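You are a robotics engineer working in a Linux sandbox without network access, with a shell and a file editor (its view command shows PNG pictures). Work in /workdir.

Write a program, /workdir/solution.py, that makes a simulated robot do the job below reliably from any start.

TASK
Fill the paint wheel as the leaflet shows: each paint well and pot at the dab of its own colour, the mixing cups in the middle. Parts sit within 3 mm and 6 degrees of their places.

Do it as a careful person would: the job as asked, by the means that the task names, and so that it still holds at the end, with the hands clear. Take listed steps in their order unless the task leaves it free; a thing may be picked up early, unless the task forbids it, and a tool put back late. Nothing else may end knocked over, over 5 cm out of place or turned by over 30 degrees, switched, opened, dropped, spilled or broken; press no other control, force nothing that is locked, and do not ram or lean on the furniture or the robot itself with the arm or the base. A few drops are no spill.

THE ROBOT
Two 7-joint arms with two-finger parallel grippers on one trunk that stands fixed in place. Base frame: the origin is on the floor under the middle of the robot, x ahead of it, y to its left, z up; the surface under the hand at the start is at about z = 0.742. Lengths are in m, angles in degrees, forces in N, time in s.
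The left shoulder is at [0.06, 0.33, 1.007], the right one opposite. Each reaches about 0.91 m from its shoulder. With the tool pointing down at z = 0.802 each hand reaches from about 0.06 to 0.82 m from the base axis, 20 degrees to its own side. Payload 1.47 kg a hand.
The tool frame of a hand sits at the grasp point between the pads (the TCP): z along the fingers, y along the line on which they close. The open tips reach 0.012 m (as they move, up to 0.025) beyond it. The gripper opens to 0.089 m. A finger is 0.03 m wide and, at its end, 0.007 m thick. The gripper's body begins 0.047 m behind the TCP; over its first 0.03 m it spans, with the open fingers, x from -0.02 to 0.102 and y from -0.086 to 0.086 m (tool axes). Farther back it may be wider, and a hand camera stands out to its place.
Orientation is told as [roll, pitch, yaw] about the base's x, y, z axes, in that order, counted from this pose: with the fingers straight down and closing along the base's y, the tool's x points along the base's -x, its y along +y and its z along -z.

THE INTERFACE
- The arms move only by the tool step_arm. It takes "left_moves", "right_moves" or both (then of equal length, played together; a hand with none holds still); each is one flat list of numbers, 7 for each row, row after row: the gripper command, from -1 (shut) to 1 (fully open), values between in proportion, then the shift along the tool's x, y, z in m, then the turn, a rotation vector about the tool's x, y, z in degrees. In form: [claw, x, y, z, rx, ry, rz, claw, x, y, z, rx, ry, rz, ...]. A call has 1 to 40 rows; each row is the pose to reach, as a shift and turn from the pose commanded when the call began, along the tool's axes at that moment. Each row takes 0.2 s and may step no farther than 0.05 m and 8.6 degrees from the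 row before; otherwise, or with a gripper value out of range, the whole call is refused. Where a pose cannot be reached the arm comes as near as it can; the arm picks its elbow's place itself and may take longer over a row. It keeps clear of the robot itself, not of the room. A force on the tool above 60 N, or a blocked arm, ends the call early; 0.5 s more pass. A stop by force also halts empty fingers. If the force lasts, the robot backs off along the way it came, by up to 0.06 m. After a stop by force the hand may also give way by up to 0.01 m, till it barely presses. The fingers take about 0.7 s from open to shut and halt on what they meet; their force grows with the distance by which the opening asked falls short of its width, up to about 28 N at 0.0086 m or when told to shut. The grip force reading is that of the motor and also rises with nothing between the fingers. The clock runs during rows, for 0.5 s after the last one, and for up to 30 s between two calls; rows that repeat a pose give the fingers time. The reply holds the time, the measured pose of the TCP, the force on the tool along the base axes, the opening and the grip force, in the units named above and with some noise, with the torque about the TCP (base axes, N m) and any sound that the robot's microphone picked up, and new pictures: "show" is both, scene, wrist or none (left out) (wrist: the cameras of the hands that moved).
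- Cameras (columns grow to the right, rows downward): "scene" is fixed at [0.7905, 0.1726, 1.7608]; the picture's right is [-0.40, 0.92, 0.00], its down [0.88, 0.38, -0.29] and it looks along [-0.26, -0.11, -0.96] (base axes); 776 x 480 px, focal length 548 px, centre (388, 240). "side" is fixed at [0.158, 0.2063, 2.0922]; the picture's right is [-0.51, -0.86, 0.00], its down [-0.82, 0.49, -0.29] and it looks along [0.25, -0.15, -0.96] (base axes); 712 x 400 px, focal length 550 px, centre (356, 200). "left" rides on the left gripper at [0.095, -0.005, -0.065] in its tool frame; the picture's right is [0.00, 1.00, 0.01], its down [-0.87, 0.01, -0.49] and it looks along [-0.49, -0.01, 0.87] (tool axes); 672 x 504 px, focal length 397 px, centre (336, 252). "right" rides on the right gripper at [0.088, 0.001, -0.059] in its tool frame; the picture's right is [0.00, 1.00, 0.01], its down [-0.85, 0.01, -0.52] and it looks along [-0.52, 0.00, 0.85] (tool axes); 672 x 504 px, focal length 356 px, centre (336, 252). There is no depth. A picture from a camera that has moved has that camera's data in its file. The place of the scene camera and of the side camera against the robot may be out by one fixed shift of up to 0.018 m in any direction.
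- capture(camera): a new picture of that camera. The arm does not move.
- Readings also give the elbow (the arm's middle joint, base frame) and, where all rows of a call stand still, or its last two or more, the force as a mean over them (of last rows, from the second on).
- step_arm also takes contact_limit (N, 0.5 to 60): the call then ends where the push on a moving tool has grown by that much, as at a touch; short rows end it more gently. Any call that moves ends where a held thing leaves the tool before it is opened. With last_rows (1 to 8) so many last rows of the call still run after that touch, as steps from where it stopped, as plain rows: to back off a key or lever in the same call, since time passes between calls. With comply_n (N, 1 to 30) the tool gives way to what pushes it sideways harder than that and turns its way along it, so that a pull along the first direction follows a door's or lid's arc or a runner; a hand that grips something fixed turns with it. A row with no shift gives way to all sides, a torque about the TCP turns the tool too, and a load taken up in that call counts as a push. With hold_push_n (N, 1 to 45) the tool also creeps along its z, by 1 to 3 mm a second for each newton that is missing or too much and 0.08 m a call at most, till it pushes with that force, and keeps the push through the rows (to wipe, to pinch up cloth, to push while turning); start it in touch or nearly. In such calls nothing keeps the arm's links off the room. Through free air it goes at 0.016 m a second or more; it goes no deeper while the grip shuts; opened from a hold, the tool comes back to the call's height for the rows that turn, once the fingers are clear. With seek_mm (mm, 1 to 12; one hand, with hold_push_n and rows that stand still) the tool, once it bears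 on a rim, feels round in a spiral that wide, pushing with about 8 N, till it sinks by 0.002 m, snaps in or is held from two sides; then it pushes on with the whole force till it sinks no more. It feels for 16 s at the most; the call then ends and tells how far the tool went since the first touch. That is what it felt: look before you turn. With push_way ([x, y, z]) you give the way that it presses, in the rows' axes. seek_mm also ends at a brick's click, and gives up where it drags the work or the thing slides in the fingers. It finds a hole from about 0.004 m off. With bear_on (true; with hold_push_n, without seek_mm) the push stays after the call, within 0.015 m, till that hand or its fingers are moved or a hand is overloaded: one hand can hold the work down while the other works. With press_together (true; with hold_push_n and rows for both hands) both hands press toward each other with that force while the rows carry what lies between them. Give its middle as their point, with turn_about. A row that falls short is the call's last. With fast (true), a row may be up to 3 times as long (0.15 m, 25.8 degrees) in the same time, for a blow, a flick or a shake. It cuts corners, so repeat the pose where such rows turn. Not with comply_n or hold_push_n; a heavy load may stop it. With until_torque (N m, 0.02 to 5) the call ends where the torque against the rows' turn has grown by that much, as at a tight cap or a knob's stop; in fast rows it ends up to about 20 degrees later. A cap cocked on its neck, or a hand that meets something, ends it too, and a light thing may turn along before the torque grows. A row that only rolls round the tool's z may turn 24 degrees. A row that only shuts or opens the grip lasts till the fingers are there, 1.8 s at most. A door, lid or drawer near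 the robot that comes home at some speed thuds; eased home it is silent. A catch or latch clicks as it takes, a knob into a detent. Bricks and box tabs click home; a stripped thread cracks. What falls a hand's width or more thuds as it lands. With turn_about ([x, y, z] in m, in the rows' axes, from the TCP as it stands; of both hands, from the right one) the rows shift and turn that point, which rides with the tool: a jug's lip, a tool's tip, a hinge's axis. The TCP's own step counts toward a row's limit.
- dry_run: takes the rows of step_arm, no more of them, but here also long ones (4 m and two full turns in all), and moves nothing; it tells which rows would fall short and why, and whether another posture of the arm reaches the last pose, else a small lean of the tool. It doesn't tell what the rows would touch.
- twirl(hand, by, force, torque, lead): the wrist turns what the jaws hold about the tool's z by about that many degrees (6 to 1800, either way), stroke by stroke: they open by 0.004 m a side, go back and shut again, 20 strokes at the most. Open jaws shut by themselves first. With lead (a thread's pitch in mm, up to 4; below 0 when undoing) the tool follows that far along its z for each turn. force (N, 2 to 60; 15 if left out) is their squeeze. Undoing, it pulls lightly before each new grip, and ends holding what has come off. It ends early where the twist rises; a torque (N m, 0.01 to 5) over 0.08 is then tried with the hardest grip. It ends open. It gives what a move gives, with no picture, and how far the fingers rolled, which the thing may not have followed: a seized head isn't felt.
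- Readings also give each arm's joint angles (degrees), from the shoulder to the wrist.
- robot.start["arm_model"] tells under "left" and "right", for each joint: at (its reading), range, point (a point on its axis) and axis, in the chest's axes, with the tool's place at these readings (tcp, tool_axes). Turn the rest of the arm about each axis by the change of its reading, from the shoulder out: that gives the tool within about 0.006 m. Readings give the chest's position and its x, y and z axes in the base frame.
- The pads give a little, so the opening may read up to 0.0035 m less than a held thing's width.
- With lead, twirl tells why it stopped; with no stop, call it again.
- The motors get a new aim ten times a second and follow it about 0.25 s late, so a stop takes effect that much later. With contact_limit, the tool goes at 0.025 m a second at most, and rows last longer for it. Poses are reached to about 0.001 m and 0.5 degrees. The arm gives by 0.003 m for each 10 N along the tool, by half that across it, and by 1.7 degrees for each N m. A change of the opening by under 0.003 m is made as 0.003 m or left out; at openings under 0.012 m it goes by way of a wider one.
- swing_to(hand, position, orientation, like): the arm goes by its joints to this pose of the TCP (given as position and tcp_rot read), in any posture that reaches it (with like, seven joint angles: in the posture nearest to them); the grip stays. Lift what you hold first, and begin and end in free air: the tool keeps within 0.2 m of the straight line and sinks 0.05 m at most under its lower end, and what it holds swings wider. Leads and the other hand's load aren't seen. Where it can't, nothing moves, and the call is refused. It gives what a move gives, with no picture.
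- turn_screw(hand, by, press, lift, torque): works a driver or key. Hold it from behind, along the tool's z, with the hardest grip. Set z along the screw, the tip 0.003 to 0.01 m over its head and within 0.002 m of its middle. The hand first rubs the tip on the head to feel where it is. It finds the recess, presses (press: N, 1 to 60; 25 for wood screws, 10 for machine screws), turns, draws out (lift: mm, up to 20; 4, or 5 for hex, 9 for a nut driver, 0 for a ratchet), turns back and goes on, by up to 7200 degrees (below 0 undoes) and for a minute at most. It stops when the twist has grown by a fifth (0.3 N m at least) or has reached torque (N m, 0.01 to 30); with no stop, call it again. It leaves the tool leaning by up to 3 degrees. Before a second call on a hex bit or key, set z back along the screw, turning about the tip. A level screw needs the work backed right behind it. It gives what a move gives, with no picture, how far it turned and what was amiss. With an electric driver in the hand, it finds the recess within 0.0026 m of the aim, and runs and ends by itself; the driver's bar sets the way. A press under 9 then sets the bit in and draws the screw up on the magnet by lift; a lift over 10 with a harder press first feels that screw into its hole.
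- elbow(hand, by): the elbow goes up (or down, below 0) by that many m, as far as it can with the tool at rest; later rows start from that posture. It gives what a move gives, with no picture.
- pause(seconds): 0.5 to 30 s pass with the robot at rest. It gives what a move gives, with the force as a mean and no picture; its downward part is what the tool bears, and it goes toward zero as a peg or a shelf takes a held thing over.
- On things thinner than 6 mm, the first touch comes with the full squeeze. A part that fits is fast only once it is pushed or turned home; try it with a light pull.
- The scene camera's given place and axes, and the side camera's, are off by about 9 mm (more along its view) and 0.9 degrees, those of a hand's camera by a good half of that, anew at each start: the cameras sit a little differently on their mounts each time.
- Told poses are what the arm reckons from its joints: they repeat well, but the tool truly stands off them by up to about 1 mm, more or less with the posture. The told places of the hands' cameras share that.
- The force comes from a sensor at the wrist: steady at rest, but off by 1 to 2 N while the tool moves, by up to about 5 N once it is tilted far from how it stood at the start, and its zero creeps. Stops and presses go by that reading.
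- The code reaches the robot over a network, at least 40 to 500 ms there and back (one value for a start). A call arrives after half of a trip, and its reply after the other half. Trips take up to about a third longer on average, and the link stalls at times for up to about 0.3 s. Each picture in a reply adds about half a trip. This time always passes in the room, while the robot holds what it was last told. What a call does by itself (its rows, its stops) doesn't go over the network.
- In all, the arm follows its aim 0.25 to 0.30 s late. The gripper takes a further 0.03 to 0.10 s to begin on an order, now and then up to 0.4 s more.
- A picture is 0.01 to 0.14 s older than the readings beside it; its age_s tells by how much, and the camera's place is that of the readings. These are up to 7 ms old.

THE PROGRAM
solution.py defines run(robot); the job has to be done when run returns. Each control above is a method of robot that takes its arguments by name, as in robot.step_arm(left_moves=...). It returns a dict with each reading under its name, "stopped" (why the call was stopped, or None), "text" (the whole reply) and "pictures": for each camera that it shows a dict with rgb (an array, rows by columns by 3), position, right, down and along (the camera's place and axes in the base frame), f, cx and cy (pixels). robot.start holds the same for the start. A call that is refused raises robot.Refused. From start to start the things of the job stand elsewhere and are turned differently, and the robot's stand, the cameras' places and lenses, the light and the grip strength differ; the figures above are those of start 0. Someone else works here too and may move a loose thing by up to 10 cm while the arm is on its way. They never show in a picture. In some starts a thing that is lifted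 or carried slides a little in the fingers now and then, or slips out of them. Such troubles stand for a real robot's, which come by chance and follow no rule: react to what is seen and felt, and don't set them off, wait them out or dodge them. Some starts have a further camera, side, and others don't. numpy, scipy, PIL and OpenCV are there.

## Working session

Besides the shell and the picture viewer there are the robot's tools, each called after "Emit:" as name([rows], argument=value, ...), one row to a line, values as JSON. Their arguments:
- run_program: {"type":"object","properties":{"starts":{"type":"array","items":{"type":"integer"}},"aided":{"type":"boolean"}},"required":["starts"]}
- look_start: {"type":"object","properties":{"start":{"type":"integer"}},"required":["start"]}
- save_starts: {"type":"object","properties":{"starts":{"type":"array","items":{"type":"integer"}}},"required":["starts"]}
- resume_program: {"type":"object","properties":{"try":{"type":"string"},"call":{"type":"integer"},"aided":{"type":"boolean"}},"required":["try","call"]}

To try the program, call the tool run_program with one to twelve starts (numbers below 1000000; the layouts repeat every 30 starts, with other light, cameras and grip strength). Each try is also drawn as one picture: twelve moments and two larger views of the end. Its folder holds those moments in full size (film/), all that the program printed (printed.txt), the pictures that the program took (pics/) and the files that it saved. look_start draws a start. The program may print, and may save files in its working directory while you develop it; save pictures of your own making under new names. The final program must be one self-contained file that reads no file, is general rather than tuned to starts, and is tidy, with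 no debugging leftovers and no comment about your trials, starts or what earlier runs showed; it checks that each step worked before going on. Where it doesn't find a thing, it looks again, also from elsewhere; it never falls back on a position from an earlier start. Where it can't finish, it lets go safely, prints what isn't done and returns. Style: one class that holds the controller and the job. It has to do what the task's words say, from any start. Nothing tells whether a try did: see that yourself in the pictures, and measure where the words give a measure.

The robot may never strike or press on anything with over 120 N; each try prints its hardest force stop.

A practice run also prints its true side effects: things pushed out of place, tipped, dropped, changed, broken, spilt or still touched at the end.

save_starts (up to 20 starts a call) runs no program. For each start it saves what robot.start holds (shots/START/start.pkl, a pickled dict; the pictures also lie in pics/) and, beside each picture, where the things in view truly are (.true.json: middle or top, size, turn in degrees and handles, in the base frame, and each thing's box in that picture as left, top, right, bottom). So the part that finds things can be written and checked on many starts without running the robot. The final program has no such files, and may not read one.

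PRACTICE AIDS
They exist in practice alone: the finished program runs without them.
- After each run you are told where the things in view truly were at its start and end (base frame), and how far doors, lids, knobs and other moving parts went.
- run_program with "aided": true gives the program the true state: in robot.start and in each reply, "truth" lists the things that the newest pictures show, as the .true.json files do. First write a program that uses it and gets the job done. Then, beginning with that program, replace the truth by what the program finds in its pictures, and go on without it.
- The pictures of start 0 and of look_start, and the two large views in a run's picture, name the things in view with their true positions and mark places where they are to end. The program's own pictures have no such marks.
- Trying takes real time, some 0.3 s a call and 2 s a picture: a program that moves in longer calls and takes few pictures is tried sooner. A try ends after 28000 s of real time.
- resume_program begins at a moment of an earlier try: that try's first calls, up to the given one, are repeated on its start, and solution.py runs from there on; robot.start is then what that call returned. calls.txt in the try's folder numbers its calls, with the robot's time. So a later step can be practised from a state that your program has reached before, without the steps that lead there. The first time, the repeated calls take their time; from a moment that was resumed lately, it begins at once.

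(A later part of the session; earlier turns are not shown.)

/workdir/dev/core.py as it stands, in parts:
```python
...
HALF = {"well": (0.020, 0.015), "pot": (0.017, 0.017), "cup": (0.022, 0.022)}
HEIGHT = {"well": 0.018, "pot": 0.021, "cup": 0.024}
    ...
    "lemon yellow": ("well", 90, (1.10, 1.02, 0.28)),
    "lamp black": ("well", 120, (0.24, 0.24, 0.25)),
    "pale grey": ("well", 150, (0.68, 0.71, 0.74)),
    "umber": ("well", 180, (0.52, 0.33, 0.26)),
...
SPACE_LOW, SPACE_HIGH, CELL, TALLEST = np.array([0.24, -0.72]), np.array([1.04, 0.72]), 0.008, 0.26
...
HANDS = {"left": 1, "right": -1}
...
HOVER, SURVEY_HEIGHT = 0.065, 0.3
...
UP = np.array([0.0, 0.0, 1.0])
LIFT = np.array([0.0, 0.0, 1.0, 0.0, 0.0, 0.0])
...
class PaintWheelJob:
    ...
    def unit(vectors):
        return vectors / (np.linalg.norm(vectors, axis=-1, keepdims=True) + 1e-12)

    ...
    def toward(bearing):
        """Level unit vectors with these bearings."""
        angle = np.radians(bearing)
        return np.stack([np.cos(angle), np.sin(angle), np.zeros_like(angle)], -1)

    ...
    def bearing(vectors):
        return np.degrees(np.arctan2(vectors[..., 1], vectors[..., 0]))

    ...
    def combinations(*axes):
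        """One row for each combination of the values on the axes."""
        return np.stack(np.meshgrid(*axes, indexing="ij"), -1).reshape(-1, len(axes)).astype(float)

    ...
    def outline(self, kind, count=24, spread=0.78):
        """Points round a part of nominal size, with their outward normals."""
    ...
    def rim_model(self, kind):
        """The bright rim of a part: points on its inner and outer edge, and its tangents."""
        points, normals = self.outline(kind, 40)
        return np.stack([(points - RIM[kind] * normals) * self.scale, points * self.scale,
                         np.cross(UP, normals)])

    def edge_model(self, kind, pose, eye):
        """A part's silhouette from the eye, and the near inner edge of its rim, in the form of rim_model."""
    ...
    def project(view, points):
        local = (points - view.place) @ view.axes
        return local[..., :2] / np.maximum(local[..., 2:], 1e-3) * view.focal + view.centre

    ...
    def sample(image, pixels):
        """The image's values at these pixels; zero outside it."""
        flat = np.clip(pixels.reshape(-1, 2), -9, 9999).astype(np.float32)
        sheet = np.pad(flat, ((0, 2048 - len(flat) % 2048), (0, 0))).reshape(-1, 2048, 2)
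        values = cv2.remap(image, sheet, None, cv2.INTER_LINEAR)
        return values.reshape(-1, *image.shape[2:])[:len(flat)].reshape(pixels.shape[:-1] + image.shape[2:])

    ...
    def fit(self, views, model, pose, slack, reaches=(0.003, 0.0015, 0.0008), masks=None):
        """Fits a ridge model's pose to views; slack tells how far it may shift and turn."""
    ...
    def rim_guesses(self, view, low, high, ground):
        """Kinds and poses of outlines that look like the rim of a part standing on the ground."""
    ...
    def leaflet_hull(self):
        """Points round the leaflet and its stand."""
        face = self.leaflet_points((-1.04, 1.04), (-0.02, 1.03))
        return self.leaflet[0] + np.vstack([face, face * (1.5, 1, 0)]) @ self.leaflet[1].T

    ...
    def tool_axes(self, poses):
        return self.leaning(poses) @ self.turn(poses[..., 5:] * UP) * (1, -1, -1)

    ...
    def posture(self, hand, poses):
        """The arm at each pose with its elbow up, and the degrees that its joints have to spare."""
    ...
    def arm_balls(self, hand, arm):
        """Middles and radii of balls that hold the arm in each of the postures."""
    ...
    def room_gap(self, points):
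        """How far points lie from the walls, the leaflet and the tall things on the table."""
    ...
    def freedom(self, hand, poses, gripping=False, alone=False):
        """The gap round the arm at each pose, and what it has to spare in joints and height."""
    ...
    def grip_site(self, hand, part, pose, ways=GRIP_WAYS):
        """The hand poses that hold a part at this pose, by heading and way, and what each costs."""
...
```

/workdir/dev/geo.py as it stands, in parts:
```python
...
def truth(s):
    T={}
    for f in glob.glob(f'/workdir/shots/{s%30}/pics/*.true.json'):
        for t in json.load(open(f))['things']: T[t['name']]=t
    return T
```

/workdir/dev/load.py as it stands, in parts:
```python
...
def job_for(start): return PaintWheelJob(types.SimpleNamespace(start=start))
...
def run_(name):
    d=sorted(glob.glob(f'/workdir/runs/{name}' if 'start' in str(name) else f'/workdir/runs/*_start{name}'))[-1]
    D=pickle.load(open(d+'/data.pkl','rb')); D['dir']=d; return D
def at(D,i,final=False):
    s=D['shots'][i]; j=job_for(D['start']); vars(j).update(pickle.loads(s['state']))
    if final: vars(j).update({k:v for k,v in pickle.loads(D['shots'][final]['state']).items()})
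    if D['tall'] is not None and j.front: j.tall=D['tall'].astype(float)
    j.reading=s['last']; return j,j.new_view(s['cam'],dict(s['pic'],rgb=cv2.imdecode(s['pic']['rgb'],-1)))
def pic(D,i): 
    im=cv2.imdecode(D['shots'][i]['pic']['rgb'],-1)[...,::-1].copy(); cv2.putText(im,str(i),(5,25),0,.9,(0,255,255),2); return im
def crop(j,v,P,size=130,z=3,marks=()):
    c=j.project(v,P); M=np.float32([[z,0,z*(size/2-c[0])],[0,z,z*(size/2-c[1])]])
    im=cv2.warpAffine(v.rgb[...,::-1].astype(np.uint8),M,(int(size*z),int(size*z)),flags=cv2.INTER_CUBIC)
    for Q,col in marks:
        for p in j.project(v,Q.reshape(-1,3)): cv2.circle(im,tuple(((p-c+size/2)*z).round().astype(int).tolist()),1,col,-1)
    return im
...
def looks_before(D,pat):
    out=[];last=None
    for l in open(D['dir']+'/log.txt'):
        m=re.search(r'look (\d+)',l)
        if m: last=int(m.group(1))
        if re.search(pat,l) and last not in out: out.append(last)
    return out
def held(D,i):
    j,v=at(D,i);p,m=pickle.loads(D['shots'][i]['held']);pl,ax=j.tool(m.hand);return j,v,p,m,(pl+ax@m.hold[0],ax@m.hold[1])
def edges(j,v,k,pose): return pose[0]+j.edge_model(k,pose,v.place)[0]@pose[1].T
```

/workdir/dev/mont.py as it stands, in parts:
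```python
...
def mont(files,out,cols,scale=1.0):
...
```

View /workdir/start0/pics/000_scene.png

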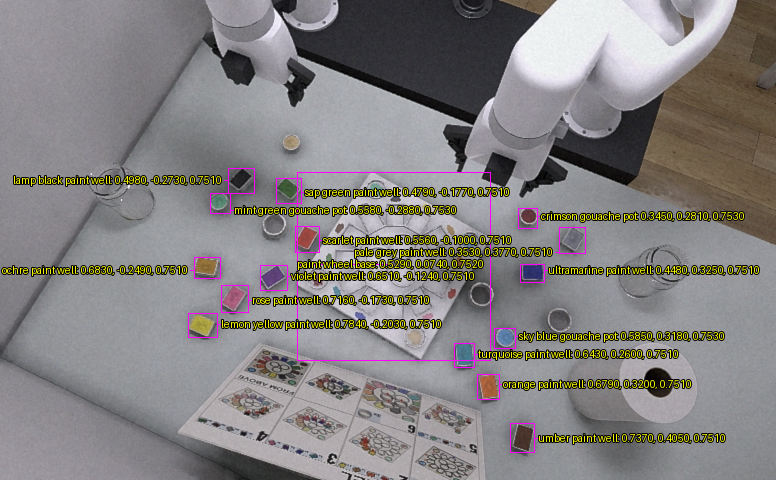

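```bash
cd /workdir/dev && cat > t4.py <<'E'
from load import *
D=run_(6); i=looks_before(D,'noplan')[0]; j,v=at(D,i)
p=[p for p in j.parts if p.name=='ultramarine'][0]
print(p.pose[0],j.bearing(p.pose[1][:,0]),j.leaflet[0],j.bearing(j.leaflet[1][:,0]),(p.pose[0]-j.leaflet[0])@j.leaflet[1])
for hand in HANDS:
    s=j.grip_site(hand,p,p.pose)
    P=s.poses[:,2::6].reshape(-1,6)
    lo=j.freedom(hand,P,True,True); hi=j.freedom(hand,P+HOVER*LIFT,True,True)
    m,r=j.arm_balls(hand,j.posture(hand,P)); g=j.room_gap(m)-r
    print(hand); print((lo.gap*1000).round().reshape(4,-1)); print(g.argmin(1).reshape(4,-1)); print(lo.spare.round().reshape(4,-1)); print(hi.spare.round().reshape(4,-1))
ims=[]
for k in range(16):
    if D['shots'][k]['cam'] in('scene','side'):
        jj,vv=at(D,k,final=i); im=pic(D,k)
        S=np.argwhere(j.tall<0)*CELL+np.r_[SPACE_LOW,j.table]
        for q in jj.project(vv,S[::3]): cv2.circle(im,tuple(q.round().astype(int).tolist()),0,(0,0,255),-1)
        for q in jj.project(vv,j.leaflet_hull()): cv2.circle(im,tuple(q.round().astype(int).tolist()),2,(0,255,0),-1)
        ims.append(im)
mont(ims,'/workdir/view/a.png',2)
E
python3 t4.py
```

```text
[0.83  0.036 0.749] 27.940973156166148 [ 0.879 -0.043  0.731] -8.0 [-0.059  0.072  0.018]
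left
[[-13.  -2.  10.  23.  25.  25.  26.  29.  30.  32.]
 [ 25.  24.  23.  20.  17.  14.   9.   4.  -2.  -8.]
 [ 25.  24.  24.  25.  26.  21.  12.  -1. -14. -43.]
 [  3.  13.  23.  24.  25.  25.  26.  27.  29.  30.]]
[[12 12 12 12  0  0  0  0  0  0]
 [ 0  0  1  1  1  1  1  1  1  1]
 [ 0  0  0  0  0  2 10 10  9  9]
 [12 12 12  0  0  0  0  0  0  0]]
[[-148. -127. -106.  -87.  -69.  -53.  -38.  -24.  -13.   -7.]
 [ -63.  -84. -106. -130. -154. -179. -205. -231. -257. -282.]
 [ -69.  -87. -106. -127. -148. -171. -194. -218. -242. -265.]
 [-154. -130. -106.  -84.  -63.  -45.  -27.  -11.   -0.    0.]]
[[-152. -131. -110.  -90.  -71.  -53.  -37.  -22.   -9.   -1.]
 [ -65.  -87. -109. -133. -158. -182. -208. -234. -258. -282.]
 [ -71.  -90. -110. -131. -152. -174. -197. -220. -242. -264.]
 [-158. -133. -109.  -87.  -65.  -45.  -26.   -8.    5.   14.]]
right
[[ -6.   4.  15.  24.  25.  25.  26.  29.  30.  32.]
 [ 25.  24.  23.  20.  17.  14.   9.   4.  -2.  -8.]
 [ 25.  24.  24.  25.  26.  21.  12.  -1. -14. -43.]
 [ 10.  20.  23.  24.  25.  25.  26.  27.  29.  30.]]
[[12 12 12  0  0  0  0  0  0  0]
 [ 0  0  1  1  1  1  1  1  1  1]
 [ 0  0  0  0  0  2 10 10  9  9]
 [12 12  2  0  0  0  0  0  0  0]]
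[[-198. -166. -135. -105.  -77.  -51.  -27.   -6.    0.  -16.]
 [-134. -134. -135. -137. -140. -144. -149. -155. -163. -171.]
 [ -77. -105. -135. -166. -198. -230. -263. -296. -329. -360.]
 [-140. -137. -135. -134. -134. -136. -139. -142. -148. -154.]]
[[-202. -170. -138. -108.  -78.  -51.  -25.   -1.    4.   -5.]
 [-137. -137. -138. -140. -143. -146. -150. -156. -162. -168.]
 [ -78. -108. -138. -170. -202. -233. -266. -299. -331. -360.]
 [-143. -140. -138. -137. -137. -138. -140. -143. -146. -151.]]
```

View /workdir/view/a.png

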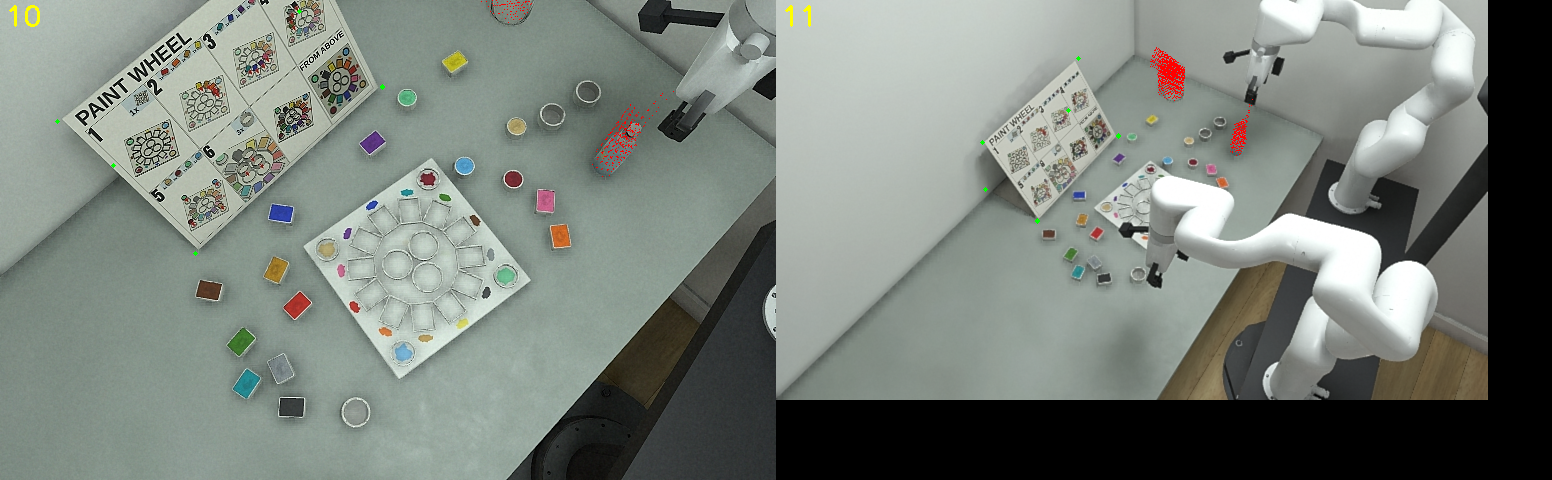

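```bash
cd /workdir/dev && grep -h -B1 "nowheel" ../runs/011_*/log.txt | grep "wheel q" | cut -c1-60 | awk '{print $3,$4}' | tr '\n' ';'; echo; grep -h -A1 "SLIP" ../runs/011_*/log.txt | cut -c1-100; cat > t5.py <<'E'
from load import *
D=run_(5); i=looks_before(D,'notake rose')[0]; j,v=at(D,i)
p=[p for p in j.parts if p.name=='rose'][0]; print(p.pose[0],v.place)
for kind,pose in j.rim_guesses(v,p.pose[0][:2]-.13,p.pose[0][:2]+.13,j.table):
    if np.linalg.norm(pose[0]-p.pose[0])<.02:
        f=j.fit([v], j.rim_model(kind), pose, (0.003, 0.003, 0.0003, 0.1, 0.1, 6),(0.002, 0.001)); print(kind,pose[0],f.quality,f.shown)
f=j.fit([v], j.rim_model('well'), p.pose, (0.003, 0.003, 0.0003, 0.1, 0.1, 6),(0.002, 0.001)); print('prior',f.quality,f.shown,f.pose[0])
f=j.fit([v], j.edge_model('well',p.pose,v.place), p.pose, (0.003, 0.003, 0.0003, 0.1, 0.1, 6),(0.002, 0.001)); print('edge',f.quality,f.shown,f.pose[0])
print(truth(5)['rose paint well'])
ims=[crop(j,v,p.pose[0],130,2.5)]
D=run_(3)
for i,s in enumerate(D['shots']):
    if 'held' in s:
        j,v,p,m,pose=held(D,i)
        if p.name in('scarlet','pale grey','lamp black','sand','crimson','mixing'): ims.append(crop(j,v,pose[0]-.008*UP,170,325/170))
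mont(ims[:8],'/workdir/view/a.png',4)
E
python3 t5.py
```

```text
q0.05 n3;q0.09 n7;q0.12 n7;q0.70 n23;
429 !! SLIP
429 stopped in row 3 (ri 10 [ 0.695 -0.181  0.849]
--
157 !! SLIP
157 stopped in row 6 (le 6 [0.679 0.314 0.845]
--
282 !! SLIP
282 stopped in row 10 (r 10 [0.588 0.063 0.854]
--
417 !! SLIP
417 stopped in row 4 (le 8 [0.496 0.221 0.844]
[ 0.907 -0.277  0.755] [ 0.923 -0.267  0.95 ]
well [ 0.907 -0.276  0.754] 0.525 1.0
pot [ 0.908 -0.278  0.757] 0.125 1.0
prior 0.875 1.0 [ 0.907 -0.276  0.755]
edge 0.4 1.0 [ 0.908 -0.277  0.755]
{'name': 'rose paint well', 'centre': [0.905, -0.275, 0.749], 'size': [0.04, 0.03, 0.018], 'yaw': 112.0, 'tilt': 0, 'foot_top_z': [0.74, 0.758], 'box': [20, 451, 46, 479]}
```

View /workdir/view/a.png

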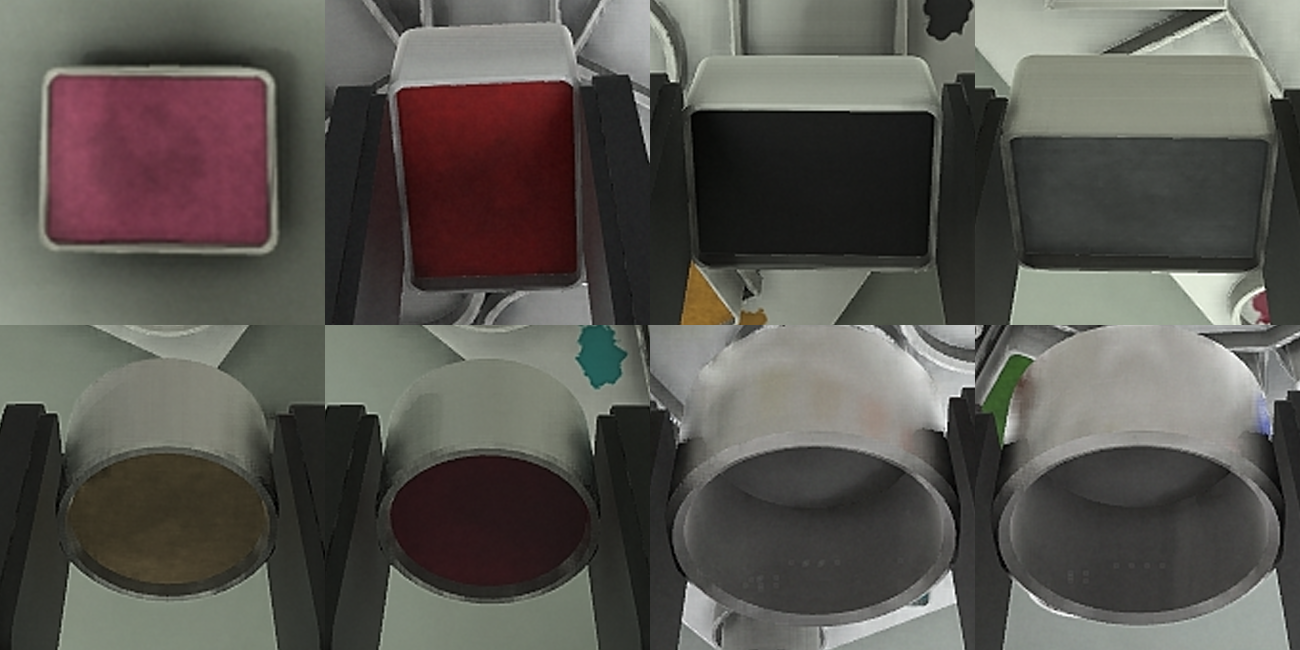

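```bash
cd /workdir/dev && cat > t6.py <<'E'
from load import *
import matplotlib
E
python3 -c "import matplotlib" 2>&1 | tail -1; cat > t6.py <<'E'
from load import *
# mean edge profile across each model piece, as a function of the radial inset
H=[]
for st in (0,3,4,5,6,7):
    D=run_(st)
    for i,s in enumerate(D['shots']):
        if 'held' in s: H.append((st,i)+held(D,i))
ins=np.arange(-.002,.0051,.0001)
for kind in HALF:
  for name,z,sel in (('far top',0,lambda c:c<-.6),('side top',0,lambda c:abs(c)<.35),('near top',0,lambda c:c>.6),('near foot',-1,lambda c:c>.6),('flank foot',-1,lambda c:(c>.25)&(c<.6))):
    pk=[]
    for st,i,j,v,p,m,pose in H:
        if p.kind!=kind: continue
        pts,n=j.outline(kind,40); e=(v.place-pose[0])@pose[1]; c=n@j.unit(e*(1,1,0)); k=sel(c)
        if not k.any(): continue
        P=pts[k,None]*j.scale-ins[:,None]*n[k,None]+z*HEIGHT[kind]*j.scale*UP
        L=j.sample(v.pale,j.project(v,pose[0]+P@pose[1].T)); g=abs(ndimage.gaussian_filter1d(L,2,axis=1,order=1)); g/=g.max(1,keepdims=True)+.005
        pk.append(g.mean(0))
    if not pk: continue
    g=np.mean(pk,0); mx=[k for k in range(1,len(g)-1) if g[k]==g[max(k-5,0):k+6].max()]
    print(kind,name,len(pk),[(round(ins[k]*1000,1),round(float(g[k]),2)) for k in mx if g[k]>.12])
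E
python3 t6.py | sed 's/np.float64//g'
```

```text
ModuleNotFoundError: No module named 'matplotlib'
well far top 109 [((0.0), 0.49), ((3.3), 0.15)]
well side top 109 [((0.2), 0.37), ((1.6), 0.52)]
well near top 109 [((1.4), 0.57)]
well near foot 109 [((0.2), 0.42)]
pot far top 38 [((0.7), 0.36)]
pot side top 38 [((0.2), 0.32), ((2.5), 0.33)]
pot near top 38 [((2.2), 0.39)]
pot near foot 38 [((0.5), 0.36)]
pot flank foot 38 [((-1.7), 0.15), ((0.3), 0.41)]
cup far top 18 [((-0.2), 0.28), ((3.1), 0.27)]
cup side top 18 [((1.3), 0.42), ((3.2), 0.12)]
cup near top 18 [((-0.1), 0.14), ((3.0), 0.57)]
cup near foot 18 [((-1.3), 0.16), ((0.9), 0.37)]
cup flank foot 18 [((0.4), 0.37), ((3.0), 0.13)]
```

```bash
cd /workdir/dev && cat > t7.py <<'E'
from load import *
ims=[]
for st in (0,6):
    D=run_(st)
    for i,s in enumerate(D['shots']):
        if 'held' in s:
            j,v,p,m,pose=held(D,i)
            if p.name in('mixing',): ims.append(crop(j,v,pose[0]-.008*UP,180,2.6,[(edges(j,v,p.kind,pose),(0,0,255))]))
mont(ims[1:4],'/workdir/view/a.png',3)
E
python3 t7.py
```

```text
(no output)
```

View /workdir/view/a.png

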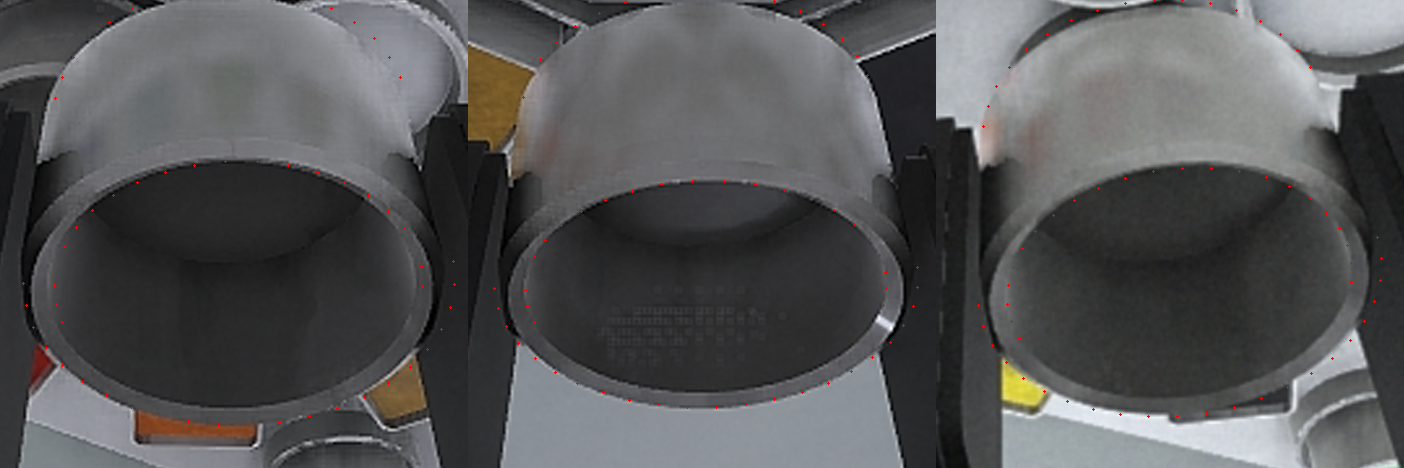

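```bash
cd /workdir/dev && cat > t8.py <<'E'
from load import *
import core
for st in range(30):
    S=pickle.load(open(f'/workdir/shots/{st}/start.pkl','rb')); j=job_for(S); T=truth(st)
    w=T['paint wheel base']; out=[]
    for n,t in T.items():
        if 'well' not in n and 'pot' not in n: continue
        kind='well' if 'well' in n else 'pot'
        top=np.r_[t['centre'][:2],t['foot_top_z'][1]]
        res=[]
        for skews,maxlean in (((0,),42),((0,),49),((0,),56),((-15,0,15),49)):
            best=-999
            for hand in HANDS:
                h,l,s=j.combinations(np.arange(0,360,90 if kind=='well' else 15)+t['yaw'],np.arange(0,maxlean+1,7),skews).T
                P=np.column_stack([np.zeros((len(h),3)),j.toward(h+s)[:,:2]*l[:,None],h+s]); ax=j.tool_axes(P)
                P[:,:3]=top-.006*UP+.01*ax[...,0]-.024*ax[...,2]
                P[:,5]-=360*np.round(j.posture(hand,P).twist/360)
                best=max(best,j.posture(hand,P).spare.max())
            res.append(int(best))
        if res[0]<15: out.append((n.split(' paint')[0],top[:2].round(2).tolist(),res))
    if out: print(st,out)
    if len(T)<16: print(st,'n',len(T))
E
python3 t8.py
```

```text
2 [('lemon yellow', [0.88, -0.15], [-4, 3, 6, 8]), ('scarlet', [0.92, -0.22], [-39, -29, -22, -6])]
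5 [('rose', [0.9, -0.28], [7, 7, 7, 7]), ('violet', [0.9, 0.34], [10, 10, 10, 10])]
6 [('ultramarine', [0.83, 0.04], [0, 6, 11, 16])]
8 [('ochre', [0.92, 0.26], [-4, -3, -3, -1]), ('sap green', [0.83, 0.14], [14, 14, 14, 19])]
11 [('lemon yellow', [0.87, -0.23], [9, 9, 9, 14])]
12 [('violet', [0.86, 0.2], [10, 10, 10, 10])]
17 [('ochre', [0.84, 0.05], [12, 12, 12, 12]), ('sky blue gouache pot', [0.9, 0.22], [6, 7, 7, 7])]
19 [('scarlet', [0.88, -0.13], [-10, -2, 1, 7])]
20 [('ochre', [0.82, -0.14], [13, 13, 13, 15]), ('scarlet', [0.88, -0.13], [-6, 0, 4, 7])]
21 [('lemon yellow', [0.91, -0.43], [4, 4, 4, 4])]
23 [('lemon yellow', [0.88, 0.25], [9, 9, 9, 12])]
29 [('umber', [0.85, 0.09], [12, 12, 12, 12])]
```

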